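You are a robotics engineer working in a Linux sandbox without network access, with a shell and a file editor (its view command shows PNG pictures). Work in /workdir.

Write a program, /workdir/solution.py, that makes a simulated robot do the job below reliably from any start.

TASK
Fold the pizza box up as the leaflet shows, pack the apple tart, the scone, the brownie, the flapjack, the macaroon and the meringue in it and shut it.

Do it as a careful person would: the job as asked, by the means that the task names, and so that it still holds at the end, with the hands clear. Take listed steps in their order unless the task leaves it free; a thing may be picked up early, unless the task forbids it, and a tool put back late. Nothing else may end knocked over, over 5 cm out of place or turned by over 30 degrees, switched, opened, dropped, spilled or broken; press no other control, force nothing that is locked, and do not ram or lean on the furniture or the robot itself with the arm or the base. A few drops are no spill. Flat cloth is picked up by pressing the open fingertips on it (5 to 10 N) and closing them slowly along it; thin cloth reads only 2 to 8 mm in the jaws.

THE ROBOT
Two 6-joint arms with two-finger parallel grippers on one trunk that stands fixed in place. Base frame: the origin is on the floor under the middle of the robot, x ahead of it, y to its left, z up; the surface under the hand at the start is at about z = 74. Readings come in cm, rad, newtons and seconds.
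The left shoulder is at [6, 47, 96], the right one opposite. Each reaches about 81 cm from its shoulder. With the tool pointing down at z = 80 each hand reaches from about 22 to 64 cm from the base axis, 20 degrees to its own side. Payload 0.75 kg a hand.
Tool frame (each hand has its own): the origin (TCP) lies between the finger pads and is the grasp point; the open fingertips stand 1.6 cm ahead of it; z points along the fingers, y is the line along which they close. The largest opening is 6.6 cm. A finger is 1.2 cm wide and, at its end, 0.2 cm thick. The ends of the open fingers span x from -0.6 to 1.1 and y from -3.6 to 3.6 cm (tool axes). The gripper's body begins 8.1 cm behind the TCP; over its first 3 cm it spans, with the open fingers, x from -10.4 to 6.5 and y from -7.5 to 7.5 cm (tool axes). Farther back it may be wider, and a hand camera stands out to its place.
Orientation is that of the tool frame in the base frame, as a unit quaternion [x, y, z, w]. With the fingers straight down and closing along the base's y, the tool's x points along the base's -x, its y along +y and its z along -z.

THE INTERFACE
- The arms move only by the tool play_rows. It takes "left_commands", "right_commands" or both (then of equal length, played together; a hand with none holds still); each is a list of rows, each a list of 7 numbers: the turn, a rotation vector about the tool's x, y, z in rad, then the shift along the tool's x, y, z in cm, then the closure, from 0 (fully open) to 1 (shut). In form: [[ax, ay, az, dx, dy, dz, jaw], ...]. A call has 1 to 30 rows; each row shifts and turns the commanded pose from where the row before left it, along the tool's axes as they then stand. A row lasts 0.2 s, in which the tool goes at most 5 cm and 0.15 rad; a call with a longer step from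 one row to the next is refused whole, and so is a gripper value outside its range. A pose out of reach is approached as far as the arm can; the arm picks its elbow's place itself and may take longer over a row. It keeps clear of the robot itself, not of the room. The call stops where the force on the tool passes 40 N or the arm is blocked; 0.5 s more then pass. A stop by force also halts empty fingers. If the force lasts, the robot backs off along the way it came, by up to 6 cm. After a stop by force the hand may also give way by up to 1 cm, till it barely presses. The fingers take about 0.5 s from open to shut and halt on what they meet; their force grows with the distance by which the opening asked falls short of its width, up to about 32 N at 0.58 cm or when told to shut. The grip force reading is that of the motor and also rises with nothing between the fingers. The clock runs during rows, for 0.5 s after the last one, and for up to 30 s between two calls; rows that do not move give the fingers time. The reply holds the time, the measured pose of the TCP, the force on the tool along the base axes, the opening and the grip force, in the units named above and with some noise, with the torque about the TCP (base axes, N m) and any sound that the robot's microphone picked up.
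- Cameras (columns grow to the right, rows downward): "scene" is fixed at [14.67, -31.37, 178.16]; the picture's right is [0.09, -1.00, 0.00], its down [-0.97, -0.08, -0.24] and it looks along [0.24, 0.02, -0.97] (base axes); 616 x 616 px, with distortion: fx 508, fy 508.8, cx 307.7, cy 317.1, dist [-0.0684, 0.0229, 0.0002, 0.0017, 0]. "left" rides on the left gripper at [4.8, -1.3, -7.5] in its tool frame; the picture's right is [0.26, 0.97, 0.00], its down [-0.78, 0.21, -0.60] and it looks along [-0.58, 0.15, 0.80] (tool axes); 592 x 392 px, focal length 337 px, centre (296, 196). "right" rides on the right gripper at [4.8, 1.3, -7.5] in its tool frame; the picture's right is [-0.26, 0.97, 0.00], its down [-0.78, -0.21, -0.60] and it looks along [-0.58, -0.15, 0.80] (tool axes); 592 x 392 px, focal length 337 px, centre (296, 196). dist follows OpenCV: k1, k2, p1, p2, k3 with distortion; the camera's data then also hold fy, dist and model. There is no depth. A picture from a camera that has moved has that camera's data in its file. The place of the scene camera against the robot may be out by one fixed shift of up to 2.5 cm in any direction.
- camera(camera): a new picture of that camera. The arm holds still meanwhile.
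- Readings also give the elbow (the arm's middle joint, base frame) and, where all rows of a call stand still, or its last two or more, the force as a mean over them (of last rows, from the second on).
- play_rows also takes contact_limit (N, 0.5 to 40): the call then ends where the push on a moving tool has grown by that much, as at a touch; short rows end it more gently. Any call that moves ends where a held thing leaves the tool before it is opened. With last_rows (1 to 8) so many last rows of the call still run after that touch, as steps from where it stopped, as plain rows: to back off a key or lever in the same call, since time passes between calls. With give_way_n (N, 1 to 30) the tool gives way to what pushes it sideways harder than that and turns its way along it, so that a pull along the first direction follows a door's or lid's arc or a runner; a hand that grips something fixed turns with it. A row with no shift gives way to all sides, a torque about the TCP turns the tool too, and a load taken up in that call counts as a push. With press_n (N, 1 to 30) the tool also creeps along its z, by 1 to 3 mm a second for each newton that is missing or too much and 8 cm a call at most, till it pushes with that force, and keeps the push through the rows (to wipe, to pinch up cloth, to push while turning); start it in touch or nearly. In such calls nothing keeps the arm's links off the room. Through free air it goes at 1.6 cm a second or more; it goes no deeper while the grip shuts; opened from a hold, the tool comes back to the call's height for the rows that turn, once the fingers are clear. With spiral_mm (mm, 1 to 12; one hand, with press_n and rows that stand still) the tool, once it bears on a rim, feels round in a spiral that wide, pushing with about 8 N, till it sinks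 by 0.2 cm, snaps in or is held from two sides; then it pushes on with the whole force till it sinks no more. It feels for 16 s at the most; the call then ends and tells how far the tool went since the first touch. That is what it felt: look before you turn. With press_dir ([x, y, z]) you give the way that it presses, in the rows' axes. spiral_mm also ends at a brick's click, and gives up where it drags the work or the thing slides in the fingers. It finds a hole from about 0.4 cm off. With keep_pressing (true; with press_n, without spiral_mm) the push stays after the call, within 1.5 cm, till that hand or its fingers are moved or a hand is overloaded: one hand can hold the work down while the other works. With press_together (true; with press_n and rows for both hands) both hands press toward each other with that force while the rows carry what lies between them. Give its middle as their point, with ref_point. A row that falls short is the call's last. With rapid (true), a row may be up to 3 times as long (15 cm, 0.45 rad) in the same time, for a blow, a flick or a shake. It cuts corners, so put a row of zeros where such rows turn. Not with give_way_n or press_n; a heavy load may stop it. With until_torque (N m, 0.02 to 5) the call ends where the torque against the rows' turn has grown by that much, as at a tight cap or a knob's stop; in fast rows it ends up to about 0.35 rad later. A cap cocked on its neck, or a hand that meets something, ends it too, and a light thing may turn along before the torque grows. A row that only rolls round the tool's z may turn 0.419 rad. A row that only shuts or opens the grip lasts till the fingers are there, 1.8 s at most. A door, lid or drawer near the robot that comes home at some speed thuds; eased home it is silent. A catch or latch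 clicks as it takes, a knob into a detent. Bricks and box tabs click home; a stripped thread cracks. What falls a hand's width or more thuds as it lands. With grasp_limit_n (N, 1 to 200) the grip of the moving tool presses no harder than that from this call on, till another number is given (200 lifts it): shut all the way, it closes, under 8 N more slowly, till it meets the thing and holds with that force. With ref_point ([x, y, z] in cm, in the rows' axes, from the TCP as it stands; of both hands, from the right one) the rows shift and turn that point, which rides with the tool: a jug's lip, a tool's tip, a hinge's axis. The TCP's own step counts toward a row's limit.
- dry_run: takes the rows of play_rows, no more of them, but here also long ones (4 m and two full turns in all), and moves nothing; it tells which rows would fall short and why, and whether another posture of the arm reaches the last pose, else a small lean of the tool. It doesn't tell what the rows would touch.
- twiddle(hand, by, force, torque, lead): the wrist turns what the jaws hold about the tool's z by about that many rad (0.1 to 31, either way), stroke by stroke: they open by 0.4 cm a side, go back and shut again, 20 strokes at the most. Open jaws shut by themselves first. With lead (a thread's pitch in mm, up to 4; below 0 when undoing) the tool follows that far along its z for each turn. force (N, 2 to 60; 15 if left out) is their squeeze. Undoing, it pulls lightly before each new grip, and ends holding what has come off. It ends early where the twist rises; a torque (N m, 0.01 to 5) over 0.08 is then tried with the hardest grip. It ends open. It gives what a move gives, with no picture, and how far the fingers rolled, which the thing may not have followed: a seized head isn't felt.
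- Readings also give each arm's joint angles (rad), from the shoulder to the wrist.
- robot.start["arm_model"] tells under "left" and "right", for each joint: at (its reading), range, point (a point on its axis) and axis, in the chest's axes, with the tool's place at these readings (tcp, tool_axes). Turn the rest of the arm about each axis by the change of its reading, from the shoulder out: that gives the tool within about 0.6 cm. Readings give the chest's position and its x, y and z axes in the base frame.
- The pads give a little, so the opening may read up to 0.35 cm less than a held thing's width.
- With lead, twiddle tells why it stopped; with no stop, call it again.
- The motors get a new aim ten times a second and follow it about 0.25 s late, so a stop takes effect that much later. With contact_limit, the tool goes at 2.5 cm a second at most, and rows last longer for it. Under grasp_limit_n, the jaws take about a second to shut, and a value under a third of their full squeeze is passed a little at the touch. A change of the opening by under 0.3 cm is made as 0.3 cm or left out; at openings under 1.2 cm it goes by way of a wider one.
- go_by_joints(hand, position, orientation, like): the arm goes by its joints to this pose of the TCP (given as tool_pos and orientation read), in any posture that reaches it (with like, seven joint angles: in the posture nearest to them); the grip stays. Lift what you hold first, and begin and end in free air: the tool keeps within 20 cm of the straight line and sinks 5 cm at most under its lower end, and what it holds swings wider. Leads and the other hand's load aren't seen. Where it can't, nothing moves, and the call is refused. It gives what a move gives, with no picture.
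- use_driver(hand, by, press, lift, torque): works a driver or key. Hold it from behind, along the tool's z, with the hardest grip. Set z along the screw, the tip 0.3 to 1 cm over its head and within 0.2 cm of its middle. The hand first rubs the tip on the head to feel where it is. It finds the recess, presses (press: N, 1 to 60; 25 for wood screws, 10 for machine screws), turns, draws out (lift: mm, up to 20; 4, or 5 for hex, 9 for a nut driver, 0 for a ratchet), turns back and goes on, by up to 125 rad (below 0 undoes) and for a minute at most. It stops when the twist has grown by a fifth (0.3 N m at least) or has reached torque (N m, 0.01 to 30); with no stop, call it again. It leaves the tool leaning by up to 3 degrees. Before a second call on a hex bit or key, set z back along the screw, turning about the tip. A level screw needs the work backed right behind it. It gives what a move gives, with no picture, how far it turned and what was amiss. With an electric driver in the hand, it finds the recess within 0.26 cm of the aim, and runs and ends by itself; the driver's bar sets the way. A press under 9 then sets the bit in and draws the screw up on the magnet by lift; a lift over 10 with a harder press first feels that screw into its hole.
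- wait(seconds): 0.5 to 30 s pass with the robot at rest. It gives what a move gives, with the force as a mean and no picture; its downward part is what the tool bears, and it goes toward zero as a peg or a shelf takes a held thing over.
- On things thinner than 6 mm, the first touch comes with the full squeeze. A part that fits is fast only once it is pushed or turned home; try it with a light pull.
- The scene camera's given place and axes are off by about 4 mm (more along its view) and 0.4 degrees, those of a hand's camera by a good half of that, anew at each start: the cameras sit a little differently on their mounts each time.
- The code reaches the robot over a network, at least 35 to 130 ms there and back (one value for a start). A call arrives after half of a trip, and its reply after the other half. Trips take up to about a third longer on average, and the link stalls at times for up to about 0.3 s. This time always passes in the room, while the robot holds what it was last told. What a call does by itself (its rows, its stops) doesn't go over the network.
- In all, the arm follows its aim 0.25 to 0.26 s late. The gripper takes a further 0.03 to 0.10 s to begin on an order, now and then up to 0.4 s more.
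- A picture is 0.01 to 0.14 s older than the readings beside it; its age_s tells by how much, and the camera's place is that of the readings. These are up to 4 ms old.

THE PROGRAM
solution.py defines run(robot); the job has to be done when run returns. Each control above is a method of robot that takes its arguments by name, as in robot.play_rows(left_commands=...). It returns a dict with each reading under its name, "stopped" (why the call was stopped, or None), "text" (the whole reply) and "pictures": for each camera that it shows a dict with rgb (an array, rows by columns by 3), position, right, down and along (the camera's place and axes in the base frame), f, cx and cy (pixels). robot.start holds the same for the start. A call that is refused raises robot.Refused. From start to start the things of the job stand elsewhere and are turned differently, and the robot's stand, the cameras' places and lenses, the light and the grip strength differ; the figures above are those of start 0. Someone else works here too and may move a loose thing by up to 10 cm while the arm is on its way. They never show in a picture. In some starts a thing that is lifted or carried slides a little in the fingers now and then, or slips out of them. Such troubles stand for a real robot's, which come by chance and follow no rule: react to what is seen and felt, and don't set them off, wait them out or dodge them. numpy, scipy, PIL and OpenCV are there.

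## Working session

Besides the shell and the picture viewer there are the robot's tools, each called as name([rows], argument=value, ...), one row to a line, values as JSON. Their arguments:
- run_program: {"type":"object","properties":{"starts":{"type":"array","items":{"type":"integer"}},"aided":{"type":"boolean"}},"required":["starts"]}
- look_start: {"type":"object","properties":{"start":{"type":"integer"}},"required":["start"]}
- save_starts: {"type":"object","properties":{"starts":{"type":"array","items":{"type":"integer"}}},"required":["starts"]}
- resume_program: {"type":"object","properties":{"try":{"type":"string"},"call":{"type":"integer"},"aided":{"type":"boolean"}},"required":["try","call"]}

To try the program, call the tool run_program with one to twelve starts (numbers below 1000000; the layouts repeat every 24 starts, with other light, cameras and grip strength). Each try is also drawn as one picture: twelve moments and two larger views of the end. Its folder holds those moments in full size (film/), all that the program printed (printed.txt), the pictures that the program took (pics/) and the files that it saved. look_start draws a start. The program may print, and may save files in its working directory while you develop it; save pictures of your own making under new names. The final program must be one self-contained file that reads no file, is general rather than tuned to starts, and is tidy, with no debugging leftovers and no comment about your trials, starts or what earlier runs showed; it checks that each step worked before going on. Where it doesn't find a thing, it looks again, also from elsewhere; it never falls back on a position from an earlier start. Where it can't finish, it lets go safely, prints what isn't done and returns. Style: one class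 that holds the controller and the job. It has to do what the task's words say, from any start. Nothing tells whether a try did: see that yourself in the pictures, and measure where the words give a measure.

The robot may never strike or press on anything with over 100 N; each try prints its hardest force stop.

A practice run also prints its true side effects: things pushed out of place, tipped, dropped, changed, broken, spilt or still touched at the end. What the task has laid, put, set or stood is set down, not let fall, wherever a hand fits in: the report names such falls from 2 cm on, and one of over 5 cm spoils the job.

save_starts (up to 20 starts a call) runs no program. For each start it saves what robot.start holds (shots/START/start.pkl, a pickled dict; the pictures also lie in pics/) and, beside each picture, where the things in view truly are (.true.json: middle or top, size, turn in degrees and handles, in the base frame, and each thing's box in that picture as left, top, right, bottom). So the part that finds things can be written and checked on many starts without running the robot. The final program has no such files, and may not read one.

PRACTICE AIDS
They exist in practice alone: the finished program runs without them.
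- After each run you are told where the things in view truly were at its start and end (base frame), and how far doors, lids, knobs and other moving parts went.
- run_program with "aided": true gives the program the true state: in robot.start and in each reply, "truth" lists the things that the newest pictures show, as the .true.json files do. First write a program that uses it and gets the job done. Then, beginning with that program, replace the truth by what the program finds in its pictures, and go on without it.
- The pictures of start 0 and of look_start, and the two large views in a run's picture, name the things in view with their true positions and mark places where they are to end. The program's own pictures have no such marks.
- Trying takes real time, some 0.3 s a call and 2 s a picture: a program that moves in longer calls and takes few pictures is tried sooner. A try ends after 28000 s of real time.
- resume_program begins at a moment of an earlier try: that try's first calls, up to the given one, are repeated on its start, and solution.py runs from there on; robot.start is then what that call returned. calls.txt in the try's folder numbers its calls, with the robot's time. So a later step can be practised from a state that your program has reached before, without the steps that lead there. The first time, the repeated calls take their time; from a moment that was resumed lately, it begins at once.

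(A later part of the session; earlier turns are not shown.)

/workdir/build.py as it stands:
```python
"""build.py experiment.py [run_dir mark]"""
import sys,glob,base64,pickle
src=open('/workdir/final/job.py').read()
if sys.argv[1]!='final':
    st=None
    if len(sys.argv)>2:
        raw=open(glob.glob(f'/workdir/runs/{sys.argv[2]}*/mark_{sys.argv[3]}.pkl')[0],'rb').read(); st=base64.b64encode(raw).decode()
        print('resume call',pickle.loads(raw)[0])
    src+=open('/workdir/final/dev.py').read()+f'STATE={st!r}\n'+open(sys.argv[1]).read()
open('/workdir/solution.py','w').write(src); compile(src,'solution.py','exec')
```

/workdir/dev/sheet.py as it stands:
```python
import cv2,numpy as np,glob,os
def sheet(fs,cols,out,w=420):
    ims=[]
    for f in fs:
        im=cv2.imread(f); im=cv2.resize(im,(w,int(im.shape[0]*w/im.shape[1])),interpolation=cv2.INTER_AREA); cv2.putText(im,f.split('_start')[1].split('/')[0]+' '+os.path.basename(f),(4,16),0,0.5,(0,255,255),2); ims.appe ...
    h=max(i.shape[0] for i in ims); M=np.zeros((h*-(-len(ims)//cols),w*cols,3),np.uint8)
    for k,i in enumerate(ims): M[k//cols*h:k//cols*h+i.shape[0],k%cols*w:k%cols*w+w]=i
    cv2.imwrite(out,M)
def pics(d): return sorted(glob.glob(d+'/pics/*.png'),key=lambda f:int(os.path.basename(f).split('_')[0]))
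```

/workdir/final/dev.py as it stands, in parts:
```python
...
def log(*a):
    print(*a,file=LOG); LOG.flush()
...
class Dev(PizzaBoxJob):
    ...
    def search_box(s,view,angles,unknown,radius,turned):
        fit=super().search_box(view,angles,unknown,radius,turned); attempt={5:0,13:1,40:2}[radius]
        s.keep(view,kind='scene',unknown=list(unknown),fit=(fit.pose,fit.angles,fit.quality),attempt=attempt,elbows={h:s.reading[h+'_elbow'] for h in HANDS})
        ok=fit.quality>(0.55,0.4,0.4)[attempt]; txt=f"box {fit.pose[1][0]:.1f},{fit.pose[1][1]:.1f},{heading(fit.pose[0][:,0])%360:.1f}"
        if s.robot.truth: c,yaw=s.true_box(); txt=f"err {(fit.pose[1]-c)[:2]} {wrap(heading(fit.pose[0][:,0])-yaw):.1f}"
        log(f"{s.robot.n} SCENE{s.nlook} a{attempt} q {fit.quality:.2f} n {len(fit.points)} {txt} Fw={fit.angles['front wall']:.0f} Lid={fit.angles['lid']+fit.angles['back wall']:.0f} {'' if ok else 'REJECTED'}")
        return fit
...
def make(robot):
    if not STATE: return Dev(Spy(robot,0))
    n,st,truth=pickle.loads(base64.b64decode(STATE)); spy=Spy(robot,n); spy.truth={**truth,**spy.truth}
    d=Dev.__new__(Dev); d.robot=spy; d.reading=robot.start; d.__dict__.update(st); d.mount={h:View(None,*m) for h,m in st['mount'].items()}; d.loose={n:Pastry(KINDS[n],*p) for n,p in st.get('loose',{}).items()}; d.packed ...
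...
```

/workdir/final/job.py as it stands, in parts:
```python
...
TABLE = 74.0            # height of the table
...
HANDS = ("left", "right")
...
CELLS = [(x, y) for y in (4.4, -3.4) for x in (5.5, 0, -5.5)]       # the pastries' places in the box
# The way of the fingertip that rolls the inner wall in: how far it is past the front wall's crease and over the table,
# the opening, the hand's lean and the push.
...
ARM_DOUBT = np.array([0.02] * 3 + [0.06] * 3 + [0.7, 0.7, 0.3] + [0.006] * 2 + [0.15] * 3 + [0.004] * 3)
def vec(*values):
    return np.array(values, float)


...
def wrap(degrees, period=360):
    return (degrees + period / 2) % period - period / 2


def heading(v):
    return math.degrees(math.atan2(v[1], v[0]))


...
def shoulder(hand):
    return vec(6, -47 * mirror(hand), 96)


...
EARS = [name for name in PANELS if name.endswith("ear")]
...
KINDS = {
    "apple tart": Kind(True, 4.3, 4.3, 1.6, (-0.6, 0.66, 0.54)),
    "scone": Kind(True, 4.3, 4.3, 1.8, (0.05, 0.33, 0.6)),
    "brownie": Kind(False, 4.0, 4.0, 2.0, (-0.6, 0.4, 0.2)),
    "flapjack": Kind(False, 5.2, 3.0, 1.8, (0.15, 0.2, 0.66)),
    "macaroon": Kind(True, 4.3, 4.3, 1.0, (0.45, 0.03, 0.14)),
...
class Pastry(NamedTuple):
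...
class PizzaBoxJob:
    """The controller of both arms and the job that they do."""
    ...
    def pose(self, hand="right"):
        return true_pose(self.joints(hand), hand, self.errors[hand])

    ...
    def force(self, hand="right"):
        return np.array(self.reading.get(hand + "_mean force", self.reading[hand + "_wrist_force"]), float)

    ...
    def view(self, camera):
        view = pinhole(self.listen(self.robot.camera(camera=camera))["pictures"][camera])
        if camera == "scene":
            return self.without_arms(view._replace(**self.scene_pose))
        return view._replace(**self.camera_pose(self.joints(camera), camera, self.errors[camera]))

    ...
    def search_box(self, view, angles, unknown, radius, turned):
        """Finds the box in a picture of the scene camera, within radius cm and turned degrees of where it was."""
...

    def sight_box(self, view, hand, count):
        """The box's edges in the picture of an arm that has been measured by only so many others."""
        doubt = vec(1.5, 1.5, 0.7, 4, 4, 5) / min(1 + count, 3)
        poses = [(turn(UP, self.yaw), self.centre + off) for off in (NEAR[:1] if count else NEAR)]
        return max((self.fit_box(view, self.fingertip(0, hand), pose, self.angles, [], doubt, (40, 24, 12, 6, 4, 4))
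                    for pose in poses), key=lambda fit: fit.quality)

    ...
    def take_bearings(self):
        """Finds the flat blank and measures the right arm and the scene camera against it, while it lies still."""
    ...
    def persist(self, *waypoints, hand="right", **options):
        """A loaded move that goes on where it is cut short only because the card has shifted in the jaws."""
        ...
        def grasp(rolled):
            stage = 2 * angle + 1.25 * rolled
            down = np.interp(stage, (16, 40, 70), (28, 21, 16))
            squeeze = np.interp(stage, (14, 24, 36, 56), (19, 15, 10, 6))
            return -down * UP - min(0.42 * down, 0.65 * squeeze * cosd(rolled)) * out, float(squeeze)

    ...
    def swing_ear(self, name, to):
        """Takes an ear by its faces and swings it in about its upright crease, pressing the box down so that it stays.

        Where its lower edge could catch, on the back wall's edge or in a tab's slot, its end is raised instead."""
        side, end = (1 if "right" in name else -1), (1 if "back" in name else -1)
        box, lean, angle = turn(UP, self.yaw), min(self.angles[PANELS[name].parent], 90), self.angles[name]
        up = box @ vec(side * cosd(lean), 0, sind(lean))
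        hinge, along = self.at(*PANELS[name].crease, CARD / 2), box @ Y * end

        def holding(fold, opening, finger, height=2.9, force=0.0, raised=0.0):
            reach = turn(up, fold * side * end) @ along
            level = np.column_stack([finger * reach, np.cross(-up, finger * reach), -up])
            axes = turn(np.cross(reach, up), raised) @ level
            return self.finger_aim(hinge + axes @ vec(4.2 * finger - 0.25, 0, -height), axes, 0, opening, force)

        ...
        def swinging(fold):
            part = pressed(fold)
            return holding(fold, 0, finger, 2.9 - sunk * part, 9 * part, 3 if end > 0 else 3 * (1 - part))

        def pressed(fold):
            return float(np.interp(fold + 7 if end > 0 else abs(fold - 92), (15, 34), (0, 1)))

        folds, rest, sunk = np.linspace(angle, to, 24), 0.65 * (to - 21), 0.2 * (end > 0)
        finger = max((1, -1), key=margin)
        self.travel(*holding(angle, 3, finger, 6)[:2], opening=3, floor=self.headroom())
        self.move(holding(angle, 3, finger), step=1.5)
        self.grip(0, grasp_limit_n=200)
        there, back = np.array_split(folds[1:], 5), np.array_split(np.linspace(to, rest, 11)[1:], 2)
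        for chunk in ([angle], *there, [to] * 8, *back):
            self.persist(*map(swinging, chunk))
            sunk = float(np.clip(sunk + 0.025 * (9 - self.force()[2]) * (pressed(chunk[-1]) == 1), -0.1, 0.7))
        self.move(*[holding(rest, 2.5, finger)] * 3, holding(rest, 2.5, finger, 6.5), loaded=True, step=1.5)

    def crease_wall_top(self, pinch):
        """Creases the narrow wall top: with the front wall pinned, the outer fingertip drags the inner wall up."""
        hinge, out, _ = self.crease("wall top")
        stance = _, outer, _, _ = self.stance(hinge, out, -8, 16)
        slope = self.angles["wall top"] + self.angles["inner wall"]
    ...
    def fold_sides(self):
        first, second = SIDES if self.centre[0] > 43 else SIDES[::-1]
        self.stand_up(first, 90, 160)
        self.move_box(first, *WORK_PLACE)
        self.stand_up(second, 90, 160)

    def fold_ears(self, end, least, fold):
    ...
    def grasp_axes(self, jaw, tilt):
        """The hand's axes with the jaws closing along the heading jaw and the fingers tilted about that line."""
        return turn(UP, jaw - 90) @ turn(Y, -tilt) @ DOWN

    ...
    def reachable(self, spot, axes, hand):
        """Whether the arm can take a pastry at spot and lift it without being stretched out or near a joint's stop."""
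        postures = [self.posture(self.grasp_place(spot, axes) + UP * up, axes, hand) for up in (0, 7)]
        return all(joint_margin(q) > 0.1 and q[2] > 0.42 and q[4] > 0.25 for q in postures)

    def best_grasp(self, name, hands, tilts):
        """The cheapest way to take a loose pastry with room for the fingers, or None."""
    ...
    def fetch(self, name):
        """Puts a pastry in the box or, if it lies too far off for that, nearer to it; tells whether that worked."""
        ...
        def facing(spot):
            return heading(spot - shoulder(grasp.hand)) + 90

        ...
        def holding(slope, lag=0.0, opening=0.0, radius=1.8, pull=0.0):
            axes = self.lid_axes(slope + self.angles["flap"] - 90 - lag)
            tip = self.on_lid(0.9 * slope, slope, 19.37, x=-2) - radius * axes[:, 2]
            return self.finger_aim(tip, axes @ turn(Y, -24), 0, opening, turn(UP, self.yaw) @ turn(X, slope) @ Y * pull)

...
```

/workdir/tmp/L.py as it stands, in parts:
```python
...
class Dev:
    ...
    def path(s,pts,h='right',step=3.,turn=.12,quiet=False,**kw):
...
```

View /workdir/tmp/a94.png

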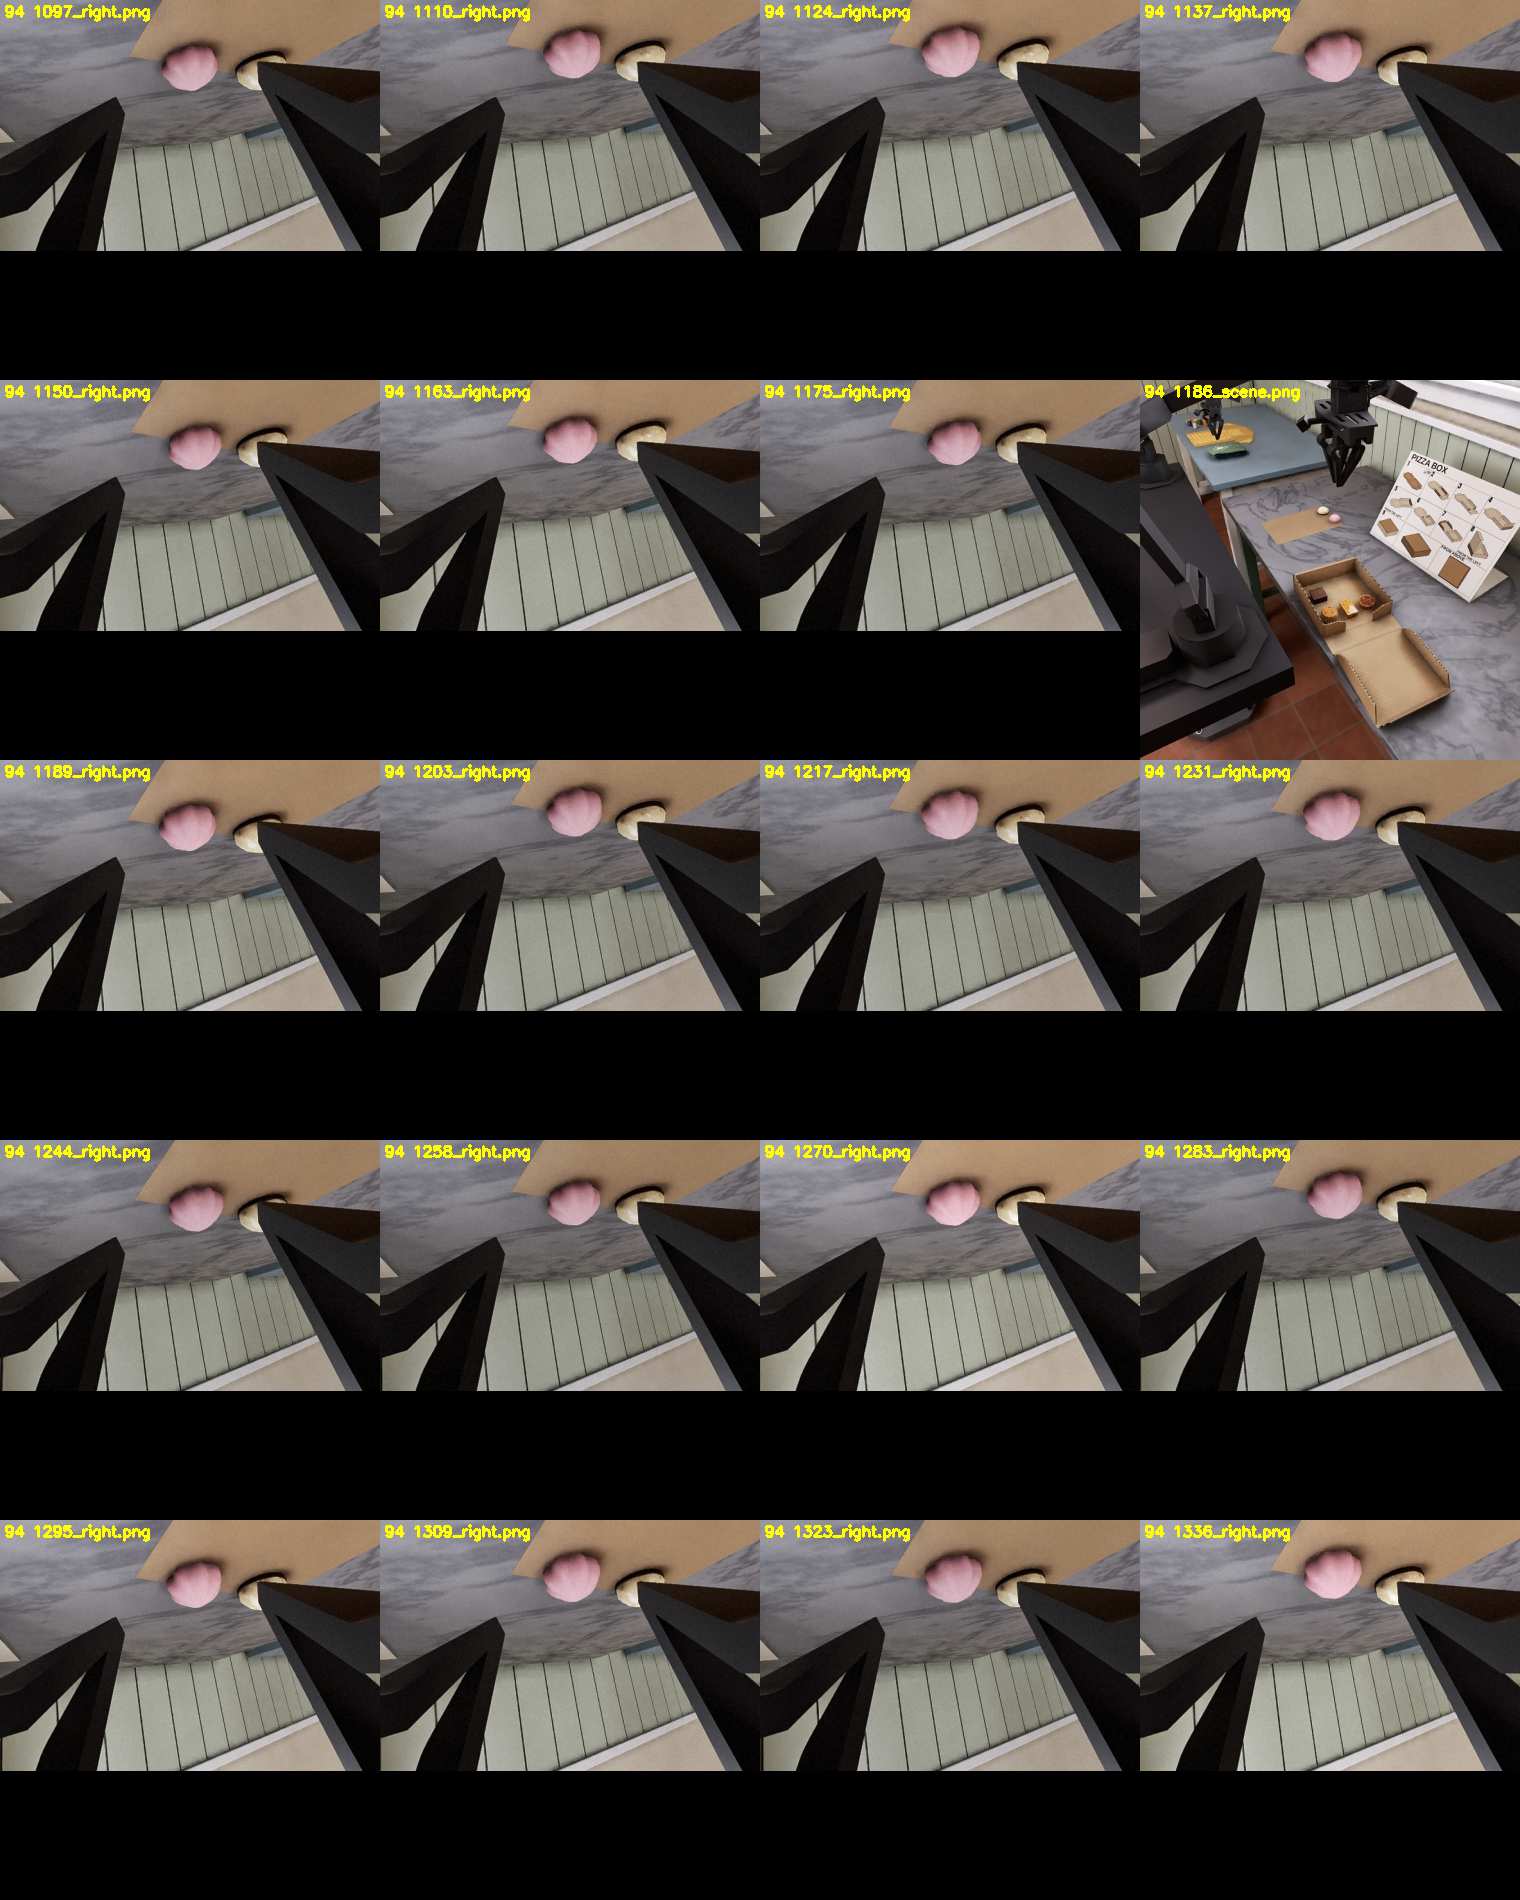

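```bash
cd /workdir; python3 - <<'E'
s=open('/workdir/final/job.py').read()
def R(a,b):
    global s
    assert s.count(a)==1,(s.count(a),a)
    s=s.replace(a,b)
R('''        Where its lower edge could catch, on the back wall's edge or in a tab's slot, its end is raised instead."""''',
'''        Raising its end keeps the far end of the box on the table. Where its lower edge could catch, on the back wall's
        edge or in a tab's slot, it is not pressed. If the box turns along all the same, the swing is undone."""''')
R('''            return holding(fold, 0, finger, 2.9 - sunk * part, 9 * part, 3 if end > 0 else 3 * (1 - part))
''','''            return holding(fold, 0, finger, 2.9 - sunk * part, 9 * part, 3 if end > 0 or fold < 92 else 3 * (1 - part))
''')
R('''            sunk = float(np.clip(sunk + 0.025 * (9 - self.force()[2]) * (pressed(chunk[-1]) == 1), -0.1, 0.7))
''','''            sunk = float(np.clip(sunk + 0.025 * (9 - self.force()[2]) * (pressed(chunk[-1]) == 1), -0.1, 0.7))
            swung = chunk[-1] - angle
            if 0 < swung < 90 and chunk[-1] > chunk[0] and self.box_turned() > 14 + 0.4 * swung:
                rest = angle
                self.persist(*map(swinging, np.linspace(chunk[-1], rest, 12)))
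                break
''')
R('''    def sight_box(self''','''    def box_turned(self):
        """How far the scene camera sees the box turned from where it was last found; 0 if it does not make it out."""
        fit = self.search_box(self.view("scene"), self.angles, EARS, 20, 75)
        return abs(wrap(heading(fit.pose[0][:, 0]) - self.yaw)) if fit.quality > 0.4 else 0.0

    def sight_box(self''')
open('/workdir/final/job.py','w').write(s)
d=open('final/dev.py').read().replace('{5:0,13:1,40:2}','{5:0,13:1,40:2,20:2}'); open('final/dev.py','w').write(d)
E
cat > tmp/x93.py <<'E'
OLD=[0]
_se=Dev.swing_ear
def swing(s,name,to):
    s._n=getattr(s,'_n',0)+1; OLD[0]=s._n<=2; log('OLD pitch' if OLD[0] else 'NEW pitch'); _se(s,name,to)
Dev.swing_ear=swing
def run(robot):
    d=make(robot); d.take_bearings(); d.fold_sides()
    try: d.fold_ears('front',82,156)
    except Unfinished as e: log(e)
E
python3 build.py tmp/x93.py && sed -i 's/3 if end > 0 or fold < 92 else/3 if end > 0 or (fold < 92 and not OLD[0]) else/' solution.py && grep -c "not OLD" solution.py
python3 - <<'E'
exec(open('/workdir/final/job.py').read())
j=PizzaBoxJob.__new__(PizzaBoxJob); j.errors={h:np.zeros(17) for h in HANDS}
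j.loose={'meringue':Pastry(KINDS['meringue'],vec(60.3,-3.8,74)),'macaroon':Pastry(KINDS['macaroon'],vec(59.3,3.3,74))}
print(j.best_grasp('meringue',HANDS,range(15,46,3)), j.best_grasp('macaroon',HANDS,range(15,46,3)))
for hand in HANDS:
    print(hand,'least-most tilt; columns x=',list(range(28,65,4)))
    for y in range(10,-23,-4):
        row=[]
        for x in range(28,65,4):
            sp=vec(x,y,74); t=[t for t in range(0,46,3) if j.reachable(sp,j.grasp_axes(heading(sp-shoulder(hand))+90,t),hand)]
            row.append(f'{t[0]:2d}-{t[-1]:2d}' if t else '  .  ')
        print(f'{y:4d}',*row)
E
```

```text
1
Grasp(cost=36.43299601784696, hand='right', jaw=135, tilt=36, width=4.3) Grasp(cost=37.376806946909205, hand='left', jaw=45, tilt=33, width=4.3)
left least-most tilt; columns x= [28, 32, 36, 40, 44, 48, 52, 56, 60, 64]
  10  0-18  0-21  0-21  0-24  0-27  0-30  3-33 12-36 21-39 33-42
   6  0-21  0-24  0-24  0-27  0-30  3-30  9-33 18-36 30-42 42-45
   2  0-24  0-27  0-27  0-30  3-33  9-33 18-36 27-39 39-45   .  
  -2  0-27  0-30  0-30  6-33 12-36 18-36 27-39 36-42   .     .  
  -6  0-30  3-33  9-33 15-36 21-39 30-42 39-45   .     .     .  
 -10  9-33 12-36 18-36 24-39 33-42 42-45   .     .     .     .  
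 -14 21-39 24-39 30-42 36-42   .     .     .     .     .     .  
 -18 33-42 36-42 45-45   .     .     .     .     .     .     .  
 -22   .     .     .     .     .     .     .     .     .     .  
right least-most tilt; columns x= [28, 32, 36, 40, 44, 48, 52, 56, 60, 64]
  10  9-33 12-36 18-36 24-39 33-42 42-45   .     .     .     .  
   6  0-30  3-33  9-33 15-36 21-39 30-42 39-45   .     .     .  
   2  0-27  0-30  0-30  6-33 12-36 18-36 27-39 36-42   .     .  
  -2  0-24  0-27  0-27  0-30  3-33  9-33 18-36 27-39 39-45   .  
  -6  0-21  0-24  0-24  0-27  0-30  3-30  9-33 18-36 30-42 42-45
 -10  0-18  0-21  0-21  0-24  0-27  0-30  3-33 12-36 21-39 33-42
 -14  0-15  0-18  0-21  0-21  0-24  0-27  0-30  6-33 15-36 27-39
 -18  0-12  0-15  0-18  0-21  0-21  0-24  0-27  0-30  9-33 21-39
 -22  0-12  0-12  0-15  0-18  0-21  0-24  0-27  0-30  6-33 15-36
```

run_program(starts=[93], aided=true)

```text
start 93: the program ran to its end; ended at 549 s after 334 calls; force stops 0; side effects: none; picture: runs/100_start93/film.png
truly, at the start (base frame, cm): pizza box middle [51.6, -34.2, 74.1], turned -176.0 degrees; apple tart middle [39.5, 8.8, 74.9], turned -104.0 degrees; pizza box inside top [51.6, -34.3, 74.3], turned -176.0 degrees; scone middle [37.5, -5.3, 75.2], turned -58.0 degrees; brownie middle [48.5, 5.8, 75.0], turned -65.0 degrees; flapjack middle [49.4, -6.0, 74.9], turned 5.0 degrees; macaroon middle [59.3, 2.0, 75.2], turned -88.0 degrees; meringue middle [56.2, -7.2, 75.2], turned -90.0 degrees; pizza box right front ear middle [38.6, -22.3, 74.1], turned to -0.0 degrees (shut 90.0, open 0.0); pizza box right side middle [39.4, -35.0, 74.1], turned to 0.0 degrees (shut 90.0, open 0.0); pizza box wall top middle [50.5, -18.7, 74.1], turned to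 -0.0 degrees (shut 90.0, open 0.0); pizza box front wall middle [50.7, -21.5, 74.1], turned to -0.0 degrees (shut 90.0, open 0.0); pizza box inner wall middle [50.3, -15.9, 74.1], turned to 0.0 degrees (shut 90.0, open 0.0); pizza box right back ear middle [40.4, -47.6, 74.1], turned to 0.0 degrees (shut 90.0, open 0.0); pizza box left front ear middle [62.8, -20.6, 74.1], turned to -0.0 degrees (shut 90.0, open 0.0)
truly, at the end (base frame, cm): pizza box middle [38.2, -45.7, 74.2], turned 177.0 degrees; apple tart middle [39.5, 8.8, 74.9], turned -104.0 degrees; pizza box inside top [38.2, -45.9, 74.3], turned 177.0 degrees; scone middle [37.5, -5.3, 75.2], turned -58.0 degrees; brownie middle [48.5, 5.8, 75.0], turned -65.0 degrees; flapjack middle [49.4, -6.0, 74.9], turned 5.0 degrees; macaroon middle [59.3, 2.0, 75.2], turned -88.0 degrees; meringue middle [56.2, -7.2, 75.2], turned -90.0 degrees; pizza box right front ear middle [31.8, -35.3, 76.7], turned to 85.0 degrees (shut 90.0, open 0.0); pizza box left front ear middle [45.5, -36.1, 76.8], turned to 87.0 degrees (shut 90.0, open 0.0); pizza box front wall middle [38.8, -33.0, 74.2], turned to 0.9 degrees (shut 90.0, open 0.0); pizza box wall top middle [38.9, -30.2, 74.2], turned to 0.0 degrees (shut 90.0, open 0.0); pizza box inner wall middle [39.1, -27.4, 74.3], turned to -0.0 degrees (shut 90.0, open 0.0); pizza box right side middle [28.5, -45.2, 76.7], turned to 88.1 degrees (shut 90.0, open 0.0); pizza box left side middle [47.9, -46.2, 76.7], turned to 88.0 degrees (shut 90.0, open 0.0); pizza box right back ear middle [26.0, -57.1, 76.6], turned to -41.0 degrees (shut 90.0, open 0.0)
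truly, parts that move: pizza box right front ear turns from 90 (shut) to 0 (open) degrees: -0 at the start, -78.9 to 153.5 on the way, 85 at the end; pizza box right side turns from 90 (shut) to 0 (open) degrees: 0 at the start, 0 to 161.1 on the way, 88.1 at the end; pizza box wall top turns from 90 (shut) to 0 (open) degrees: -0 at the start, -0 to -0 on the way, 0 at the end; pizza box front wall turns from 90 (shut) to 0 (open) degrees: -0 at the start, -0 to 1.8 on the way, 0.9 at the end; pizza box inner wall turns from 90 (shut) to 0 (open) degrees: 0 at the start, 0 to 0 on the way, -0 at the end; pizza box right back ear turns from 90 (shut) to 0 (open) degrees: 0 at the start, -78.8 to 0 on the way, -41 at the end; pizza box left front ear turns from 90 (shut) to 0 (open) degrees: -0 at the start, -34.4 to 156.4 on the way, 87 at the end; pizza box right lid wing turns from 90 (shut) to 0 (open) degrees: 0 at the start, 0 to 0.2 on the way, 0.2 at the end
```

```bash
cd /workdir; awk '/mark fold_sides/{f=1} f' runs/100_start93/log.txt | cut -c1-200; grep errors runs/100_start93/log.txt
```

```text
== mark fold_sides at call 284, t=452.1
285 SCENE29 a0 q 0.81 n 171 err [ 0.   -0.06] 0.1 Fw=0 Lid=0 
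289 LOOK30 q 0.87 err [-0.1  -0.09] 0.1 Rfe=-40/-41 Rs=94/94 
OLD pitch
-- swing_ear right front ear 156 t=464
291 swing_ear:1076: op 3.01/0 F[0 0 1] M[-0. 0.1 -0. ] [11.5 -14. 2.9][13.8 -12.1 2.9] box 40.1,-43.8,180.4 Rfe=-41 Rs=94 Lfe=-15 Ls=88
292 swing_ear:1077: op 0.19/29 F[1 1 1] M[-0.1 -0.1 0. ] [12.3 -13.5 2.9][12.5 -13.3 2.9] box 40.0,-43.9,181.3 Rfe=-40 Rs=92 Lfe=-15 Ls=88
293 swing_ear:1080: op 0.19/29 F[0 3 10] M[-0.2 -0.2 0.1] [12.4 -13.5 2.8][12.5 -13.3 2.8] box 39.9,-43.9,181.3 Rfe=-40 Rs=90 Lfe=-15 Ls=88
294 swing_ear:1080: op 0.19/29 F[-3 -2 6] M[-0.2 -0.1 -0. ] [9.3 -14.5 2.7][9.5 -14.5 2.7] box 39.7,-44.2,181.3 Rfe=3 Rs=91 Lfe=-15 Ls=88
295 SCENE31 a2 q 0.82 n 175 err [ 0.09 -0.03] -0.1 Fw=0 Lid=0 
296 swing_ear:1080: op 0.19/29 F[-3 -2 4] M[0. 0. 0.1] [6.3 -13.1 2.6][6.4 -13.2 2.6] box 39.4,-44.2,181.0 z74.3 t1 Rfe=45 Rs=92 Lfe=-15 Ls=88
297 SCENE32 a2 q 0.83 n 195 err [ 0.1  -0.05] -0.1 Fw=0 Lid=0 
298 swing_ear:1080: op 0.19/28 F[3 2 -3] M[-0. 0. 0.] [5.2 -10.2 3.3][5.3 -10.3 3.3] box 39.5,-44.1,178.7 z74.3 t1 Rfe=85 Rs=87 Lfe=-15 Ls=88
299 swing_ear:1080: op 0.19/29 F[2 1 7] M[0.1 0. 0. ] [5.7 -7.6 2.7][5.6 -7.7 2.7] box 39.1,-44.1,178.2 Rfe=119 Rs=91 Lfe=-15 Ls=88
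300 swing_ear:1080: op 0.19/29 F[4 1 0] M[-0.4 0.1 0.1] [7.5 -5.8 2.7][7.3 -5.9 2.7] box 38.9,-44.2,178.8 Rfe=154 Rs=92 Lfe=-15 Ls=88
301 swing_ear:1080: op 0.21/29 F[-1 0 16] M[0.2 0.2 0. ] [7.4 -5.8 2.6][7.2 -5.9 2.6] box 38.9,-44.2,178.5 Rfe=153 Rs=93 Lfe=-15 Ls=88
302 swing_ear:1080: op 0.19/29 F[-1 0 4] M[0. 0.1 -0.1] [5.6 -7.5 2.7][5.5 -7.7 2.7] box 38.9,-44.2,178.5 Rfe=120 Rs=92 Lfe=-15 Ls=88
303 swing_ear:1080: op 0.19/29 F[-3 -1 -1] M[0. -0. -0.] [5.1 -10.1 3.2][5.2 -10.3 3.2] box 39.2,-44.2,178.0 z74.4 t1 Rfe=85 Rs=88 Lfe=-15 Ls=88
304 swing_ear:1087: op 2.50/0 F[0 -1 -3] M[0.1 -0. -0. ] [5. -8.8 6.6][5.2 -11.3 6.6] box 39.3,-44.2,178.1 Rfe=85 Rs=88 Lfe=-15 Ls=88
305 SCENE33 a0 q 0.80 n 191 err [ 0.01 -0.07] -0.2 Fw=0 Lid=0 
309 LOOK34 q 0.79 err [-0.07 -0.01] -0.1 Rfe=85/85 Rs=88/88 
310 SCENE35 a0 q 0.87 n 203 err [ 0.03 -0.05] -0.1 Fw=0 Lid=0 
314 LOOK36 q 0.85 err [ 0.04 -0.04] -0.1 Lfe=-15/-15 Ls=90/88 
OLD pitch
-- swing_ear left front ear 156 t=513
316 swing_ear:1076: op 3.01/0 F[1 0 1] M[-0.1 0.1 0. ] [-9.3 -14. 3. ][-12.2 -13.2 3. ] box 39.3,-44.2,178.1 Rfe=85 Rs=88 Lfe=-15 Lbe=-15 Ls=88
317 swing_ear:1077: op 0.19/29 F[0 0 3] M[-0.1 0.1 -0. ] [-10.6 -13.6 2.9][-10.8 -13.6 2.9] box 39.3,-44.2,178.0 Rfe=85 Rs=88 Lfe=-15 Lbe=-15 Ls=89
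318 swing_ear:1080: op 0.19/29 F[3 2 12] M[-0.2 0.2 -0. ] [-10.6 -13.7 2.9][-10.8 -13.6 2.9] box 39.3,-44.2,178.0 z74.4 t2 Rfe=85 Rs=88 Lfe=-14 Lbe=-15 Ls=89
319 swing_ear:1080: op 0.19/29 F[5 3 4] M[-0.1 -0. 0. ] [-8. -13.5 2.8][-8.2 -13.6 2.8] box 39.0,-44.3,177.5 z74.5 t2 Rfe=85 Rs=88 Fw=2 Lfe=23 Lbe=-15 Ls=90
320 SCENE37 a2 q 0.77 n 188 err [ 0.08 -0.05] 0.1 Fw=0 Lid=0 
321 swing_ear:1080: op 0.19/29 F[4 2 5] M[-0.1 -0.1 -0. ] [-6.2 -11.8 2.8][-6.3 -11.9 2.8] box 39.0,-44.3,177.5 z74.3 t1 Rfe=85 Rs=88 Lfe=60 Lbe=-15 Ls=91
322 SCENE38 a2 q 0.78 n 197 err [ 0.05 -0.06] 0.0 Fw=0 Lid=0 
323 swing_ear:1080: op 0.19/29 F[4 1 -2] M[0. 0.1 -0. ] [-5.9 -9.3 3.1][-5.9 -9.5 3.1] box 39.2,-44.4,178.1 Rfe=85 Rs=88 Lfe=96 Lbe=-15 Ls=88
324 swing_ear:1080: op 0.19/29 F[4 2 3] M[-0.1 -0.1 -0. ] [-6.5 -7.5 2.8][-6.4 -7.6 2.8] box 39.2,-44.4,178.3 Rfe=85 Rs=88 Lfe=126 Lbe=-15 Ls=92
325 swing_ear:1080: op 0.22/29 F[-6 -2 13] M[-0.3 -0.2 0. ] [-8.1 -6.2 2.8][-7.9 -6.3 2.8] box 39.2,-44.4,178.3 Rfe=85 Rs=88 Lfe=156 Lbe=-15 Ls=93
326 swing_ear:1080: op 0.21/29 F[-1 0 9] M[-0.3 0. -0. ] [-8.1 -6.2 2.9][-7.9 -6.3 2.9] box 39.2,-44.4,178.3 Rfe=85 Rs=88 Lfe=156 Lbe=-15 Ls=93
327 swing_ear:1080: op 0.19/30 F[-2 0 0] M[-0. -0. 0.] [-6.4 -7.7 2.9][-6.3 -7.9 2.9] box 39.1,-44.6,178.6 Rfe=85 Rs=88 Lfe=122 Lbe=-15 Ls=90
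328 swing_ear:1080: op 0.19/29 F[-3 -1 0] M[0. -0.1 0. ] [-5.9 -10. 3.1][-5.9 -10.2 3.1] box 39.4,-44.6,178.3 Rfe=85 Rs=88 Lfe=87 Lbe=-15 Ls=88
329 swing_ear:1087: op 2.50/0 F[1 -1 -3] M[0. -0.1 0. ] [-5.7 -8.9 6.6][-5.8 -11.4 6.6] box 39.4,-44.6,178.3 Rfe=85 Rs=88 Lfe=87 Lbe=-15 Ls=88
330 SCENE39 a0 q 0.82 n 204 err [ 0.04 -0.05] 0.2 Fw=0 Lid=0 
333 LOOK40 q 0.81 err [-0.04  0.08] 0.2 Lfe=86/87 Ls=90/88 
== mark fold_ears_front at call 334, t=548.9
errors right [-0.  -0.1 -0.7  1.3 -0.7  0.5 -0.   0.  -2.3  0.2  0.6 -0.9  0.2 -0.1  0.  -1.6 -0. ]
```

```bash
cd /workdir; ls runs | tail -3; diff final/job_099.py final/job.py; grep -n "mark" runs/100_start93/log.txt; grep -n -A22 "def fetch" final/job.py | tail -12; grep -n -B2 -A8 "spots = " final/job.py
```

```text
099_start98
099_start99
100_start93
789a790,794
>     def box_turned(self):
>         """How far the scene camera sees the box turned from where it was last found; 0 if it does not make it out."""
>         fit = self.search_box(self.view("scene"), self.angles, EARS, 20, 75)
>         return abs(wrap(heading(fit.pose[0][:, 0]) - self.yaw)) if fit.quality > 0.4 else 0.0
> 
1044c1049,1050
<         Where its lower edge could catch, on the back wall's edge or in a tab's slot, its end is raised instead."""
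---
>         Raising its end keeps the far end of the box on the table. Where its lower edge could catch, on the back wall's
>         edge or in a tab's slot, it is not pressed. If the box turns along all the same, the swing is undone."""
1062c1068
<             return holding(fold, 0, finger, 2.9 - sunk * part, 9 * part, 3 if end > 0 else 3 * (1 - part))
---
>             return holding(fold, 0, finger, 2.9 - sunk * part, 9 * part, 3 if end > 0 or fold < 92 else 3 * (1 - part))
1075a1082,1086
>             swung = chunk[-1] - angle
>             if 0 < swung < 90 and chunk[-1] > chunk[0] and self.box_turned() > 14 + 0.4 * swung:
>                 rest = angle
>                 self.persist(*map(swinging, np.linspace(chunk[-1], rest, 12)))
>                 break
227:== mark fold_sides at call 284, t=452.1
268:== mark fold_ears_front at call 334, t=548.9
1482-            done = self.carry(grasp, self.at(*cell, CARD), self.yaw - 90)
1483-            self.packed.update({name: vec(*cell, 0)} if done else {})
1484-            return done
1485-
1486-        def facing(spot):
1487-            return heading(spot - shoulder(grasp.hand)) + 90
1488-
1489-        spots = [spot for spot in (vec(x, y, TABLE) for x in (36, 31, 40, 44, 48) for y in (-2, -6, 2))
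1490-                 if self.reachable(spot, self.grasp_axes(facing(spot), grasp.tilt), grasp.hand)]
1491-        spot = self.free_place(spots or [pastry.spot], [other.spot for other in self.loose.values()], 9)
1492-        jaw = facing(spot)
1493-        self.loose[name] = pastry._replace(spot=spot, yaw=pastry.yaw + jaw - grasp.jaw)
1487-            return heading(spot - shoulder(grasp.hand)) + 90
1488-
1489:        spots = [spot for spot in (vec(x, y, TABLE) for x in (36, 31, 40, 44, 48) for y in (-2, -6, 2))
1490-                 if self.reachable(spot, self.grasp_axes(facing(spot), grasp.tilt), grasp.hand)]
1491-        spot = self.free_place(spots or [pastry.spot], [other.spot for other in self.loose.values()], 9)
1492-        jaw = facing(spot)
1493-        self.loose[name] = pastry._replace(spot=spot, yaw=pastry.yaw + jaw - grasp.jaw)
1494-        return self.carry(grasp, spot, jaw)
1495-
1496-    def put_down(self, hand):
1497-        """Lowers what a hand may still hold to the table, opens the jaws and lifts the hand."""
```

```bash
cd /workdir; python3 - <<'E'
import sys; sys.path.insert(0,'dev')
import cv2,numpy as np
ims=[]
for s in (92,95,96,97,98,99,100,101,102,103):
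    im=cv2.imread(f'runs/099_start{s}/film.png'); 
    import glob
    f=sorted(glob.glob(f'runs/099_start{s}/film/*.png'))[-1]; im=cv2.resize(cv2.imread(f),(400,400),interpolation=cv2.INTER_AREA); cv2.putText(im,str(s),(4,20),0,0.7,(0,255,255),2); ims.append(im)
from sheet import pics
for f in [p for p in pics('runs/099_start97') if 'scene' in p][-3:-1]:
    im=cv2.resize(cv2.imread(f),(400,400),interpolation=cv2.INTER_AREA); cv2.putText(im,'97 '+f.split('/')[-1],(4,20),0,0.7,(0,255,255),2); ims.append(im)
cv2.imwrite('tmp/ends.png',np.vstack([np.hstack(ims[k:k+4]) for k in (0,4,8)]))
E
```

```text
(no output)
```

View /workdir/tmp/ends.png

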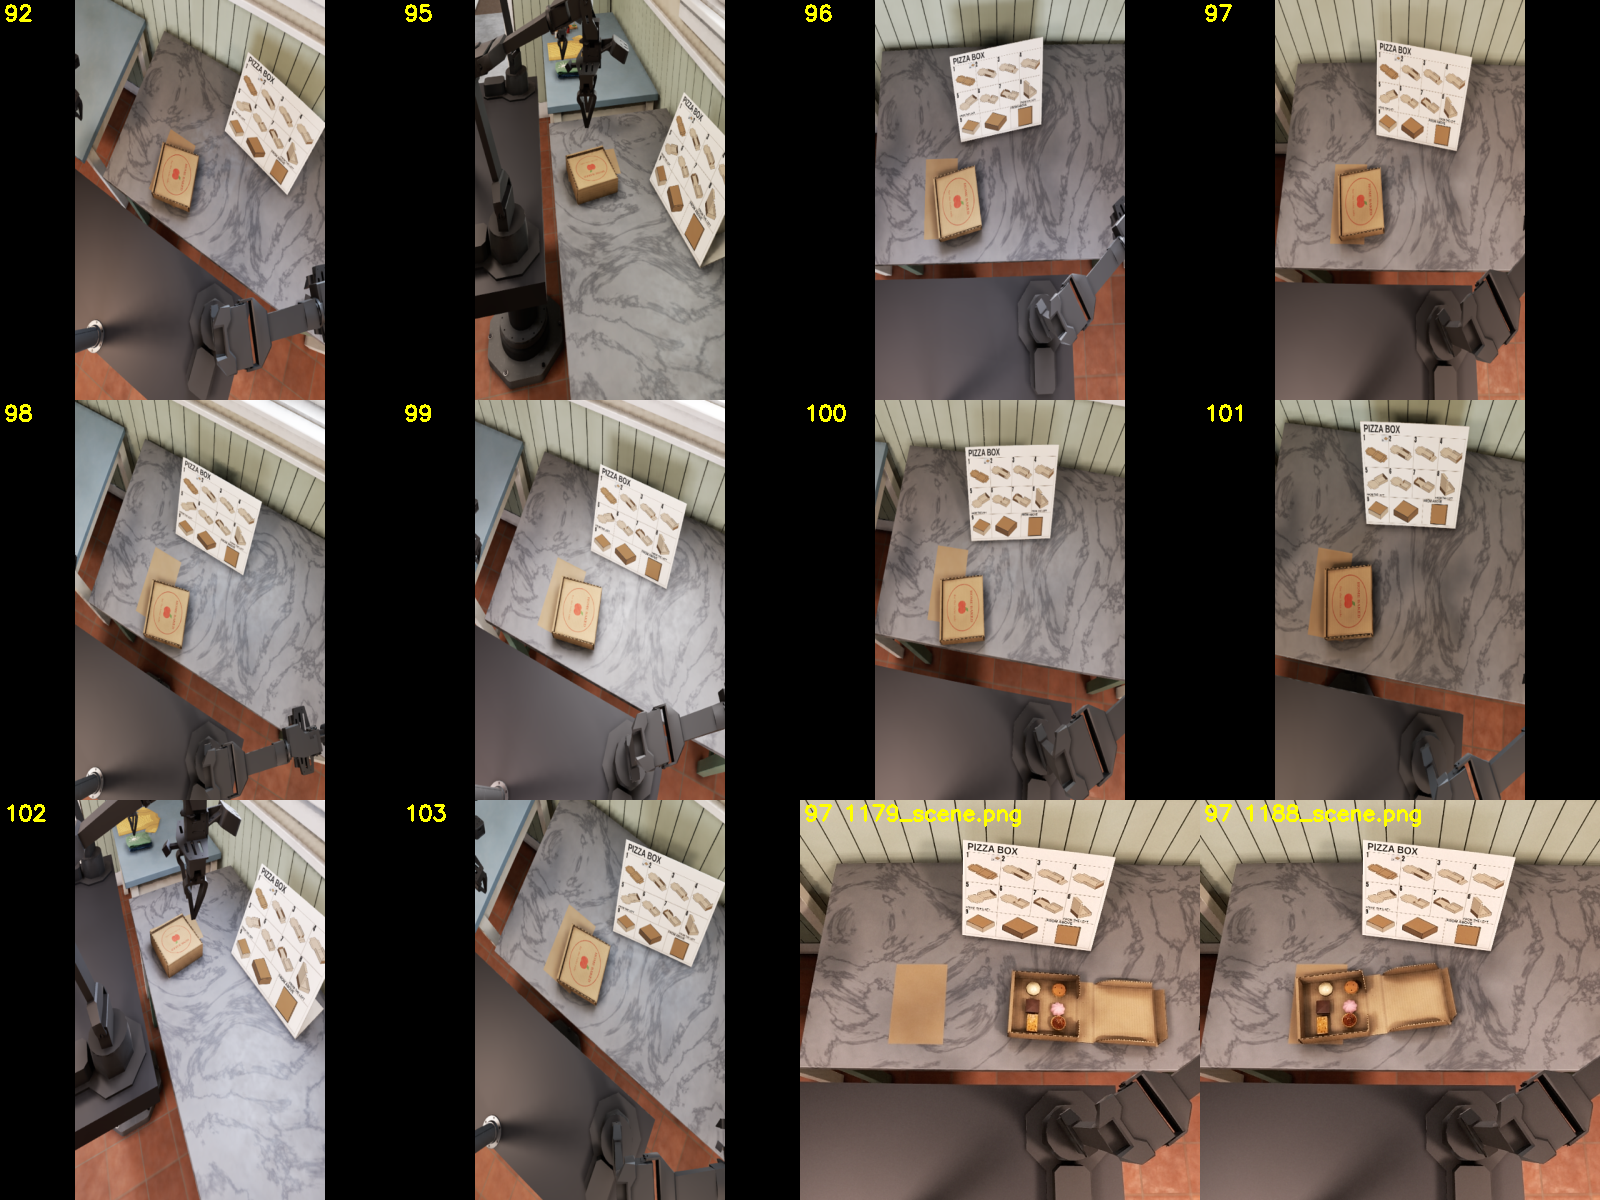

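```bash
cd /workdir; python3 - <<'E'
s=open('/workdir/final/job.py').read()
def R(a,b):
    global s
    assert s.count(a)==1,(s.count(a),a)
    s=s.replace(a,b)
R('''# The way of the fingertip that rolls''','''# Where a pastry that lies far off is set down on its way to the box, best first.
STOPOVERS = [*itertools.product((36, 31, 40, 44, 48), (-2, -6, 2)),
             *sorted(itertools.product(range(44, 61, 2), range(-10, 9, 2)), key=sum)]
# The way of the fingertip that rolls''')
R('''        spots = [spot for spot in (vec(x, y, TABLE) for x in (36, 31, 40, 44, 48) for y in (-2, -6, 2))
                 if self.reachable(spot, self.grasp_axes(facing(spot), grasp.tilt), grasp.hand)]
''','''        farthest = math.dist(pastry.spot, shoulder("right")) - 1
        spots = [spot for spot in (vec(x, y, TABLE) for x, y in STOPOVERS)
                 if (spot[0] <= 40 or math.dist(spot, shoulder("right")) < farthest)
                 and self.reachable(spot, self.grasp_axes(facing(spot), grasp.tilt), grasp.hand)]
''')
open('/workdir/final/job.py','w').write(s)
E
cat > tmp/hops.py <<'E'
import sys,pickle,glob,json
exec(open(sys.argv[1]).read())
rng=np.random.default_rng(0)
class H(PizzaBoxJob):
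    def __init__(s): s.errors={h:rng.normal(size=17)*ARM_DOUBT for h in HANDS}; s.loose={}; s.packed={}; s.centre=vec(41,-44,74); s.yaw=180; s.log=[]
    def pick(s,n,g): s.log.append((n[:4],g.hand[0],g.tilt,s.loose[n].spot[:2].round().tolist())); return True
    def carry(s,g,spot,jaw):
        if spot[2]==TABLE: s.room=min([s.room]+[math.dist(p.spot,spot) for p in s.loose.values() if p.spot is not spot])
        return True
    def go(s):
        s.room=99
        for k in range(24):
            if not s.loose: return k
            try: s.fetch(min(s.loose,key=lambda o:math.dist(s.loose[o].spot,shoulder('right'))))
            except Unfinished: return -1
        return 99
res=[];rooms=[]
for k in range(160):
    j=H(); P=[]
    if k<20: P=[vec(60.7,-3.7,74),vec(59.3,3.3,74),vec(40.3,5.2,74),vec(37.2,-6.4,74),vec(47.5,8.1,74),vec(49.7,-3.9,74)]
    while len(P)<6:
        p=vec(rng.uniform(52,63) if len(P)<2 else rng.uniform(28,52),rng.uniform(-15,11),74)
        if all(math.dist(p,q)>6.2 for q in P): P.append(p)
    for n,p in zip(list(KINDS)[::-1],P): j.loose[n]=Pastry(KINDS[n],p,rng.uniform(0,180))
    r=j.go(); res.append(r); rooms.append(j.room)
    if r in(-1,99) and len(sys.argv)>2: print(r,j.log[-3:],{n[:4]:p.spot[:2].round(1).tolist() for n,p in j.loose.items()})
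res=np.array(res); print('layout 94:',res[:20]); print('loops',(res==99).sum(),'unreachable',(res==-1).sum(),'max picks',res[res<99].max(),'least room',np.sort(rooms)[:8].round(1))
E
(python3 tmp/hops.py final/job_099.py &  python3 tmp/hops.py final/job.py v > tmp/h2.txt; wait); cat tmp/h2.txt
```

```text
layout 94: [10 11  9  9 99 -1 99  9  9 99  9 -1 99 10  9 99  9 10 -1  9]
loops 18 unreachable 16 max picks 11 least room [ 7.1  7.1  7.1  7.1  9.9 10.3 10.9 11.1]
-1 [('flap', 'r', 0, [36.0, -2.0]), ('scon', 'l', 15, [48.0, 8.0]), ('scon', 'r', 0, [36.0, -2.0])] {'meri': [60.7, -3.7], 'maca': [59.3, 3.3]}
99 [('meri', 'r', 42, [61.0, -4.0]), ('meri', 'r', 42, [61.0, -4.0]), ('meri', 'r', 42, [61.0, -4.0])] {'maca': [59.3, 3.3], 'meri': [60.7, -3.7]}
-1 [('flap', 'r', 0, [36.0, -2.0]), ('scon', 'l', 15, [48.0, 8.0]), ('scon', 'r', 0, [36.0, -2.0])] {'meri': [60.7, -3.7], 'maca': [59.3, 3.3]}
-1 [('flap', 'r', 0, [36.0, -2.0]), ('scon', 'l', 15, [48.0, 8.0]), ('scon', 'r', 0, [36.0, -2.0])] {'meri': [60.7, -3.7], 'maca': [59.3, 3.3]}
-1 [('flap', 'r', 6, [50.0, -7.0]), ('meri', 'r', 18, [56.0, -7.0]), ('meri', 'r', 0, [36.0, -2.0])] {'maca': [62.6, 1.8]}
-1 [('scon', 'r', 0, [46.0, -15.0]), ('brow', 'r', 9, [49.0, -3.0]), ('meri', 'r', 12, [55.0, -9.0])] {'maca': [61.3, 0.6]}
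-1 [('maca', 'r', 0, [53.0, -15.0]), ('brow', 'r', 6, [41.0, 3.0]), ('appl', 'r', 12, [29.0, 11.0])] {'meri': [62.7, -0.0]}
-1 [('brow', 'r', 0, [36.0, -2.0]), ('scon', 'r', 24, [52.0, 1.0]), ('scon', 'r', 0, [36.0, -2.0])] {'maca': [62.0, -0.0]}
-1 [('meri', 'r', 0, [36.0, -2.0]), ('brow', 'l', 15, [47.0, 4.0]), ('brow', 'r', 0, [36.0, -2.0])] {'maca': [62.4, -1.2]}
-1 [('meri', 'r', 15, [57.0, -10.0]), ('scon', 'l', 15, [46.0, 10.0]), ('scon', 'r', 0, [36.0, -2.0])] {'maca': [62.7, -0.7]}
-1 [('maca', 'r', 15, [58.0, -12.0]), ('flap', 'l', 15, [38.0, 10.0]), ('flap', 'r', 0, [36.0, -2.0])] {'meri': [61.3, 2.0]}
-1 [('scon', 'r', 3, [30.0, 7.0]), ('maca', 'r', 24, [55.0, -3.0]), ('maca', 'r', 0, [36.0, -2.0])] {'meri': [61.6, -0.6]}
-1 [('appl', 'r', 0, [36.0, -2.0]), ('meri', 'l', 15, [53.0, 8.0]), ('meri', 'r', 0, [36.0, -2.0])] {'maca': [62.1, -0.9]}
-1 [('brow', 'r', 0, [38.0, -9.0]), ('appl', 'r', 6, [42.0, -1.0]), ('scon', 'r', 12, [37.0, 6.0])] {'meri': [52.6, 9.4], 'maca': [62.1, -3.9]}
-1 [('brow', 'r', 0, [36.0, -2.0]), ('appl', 'l', 15, [49.0, 8.0]), ('appl', 'r', 0, [36.0, -2.0])] {'meri': [61.3, -2.9], 'maca': [60.5, 10.4]}
-1 [('meri', 'r', 12, [55.0, -10.0]), ('brow', 'r', 18, [48.0, 1.0]), ('brow', 'r', 0, [36.0, -2.0])] {'maca': [62.2, -4.1]}
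-1 [('maca', 'r', 36, [62.0, -5.0]), ('maca', 'r', 18, [48.0, 2.0]), ('maca', 'r', 0, [36.0, -2.0])] {'meri': [61.4, 1.7]}
layout 94: [10 11  9  9 10 -1 99  9  9 11  9 -1 11 10  9 10  9 10 -1  9]
loops 1 unreachable 16 max picks 11 least room [ 7.1  7.3  9.9 10.9 11.1 11.4 11.4 11.4]
```

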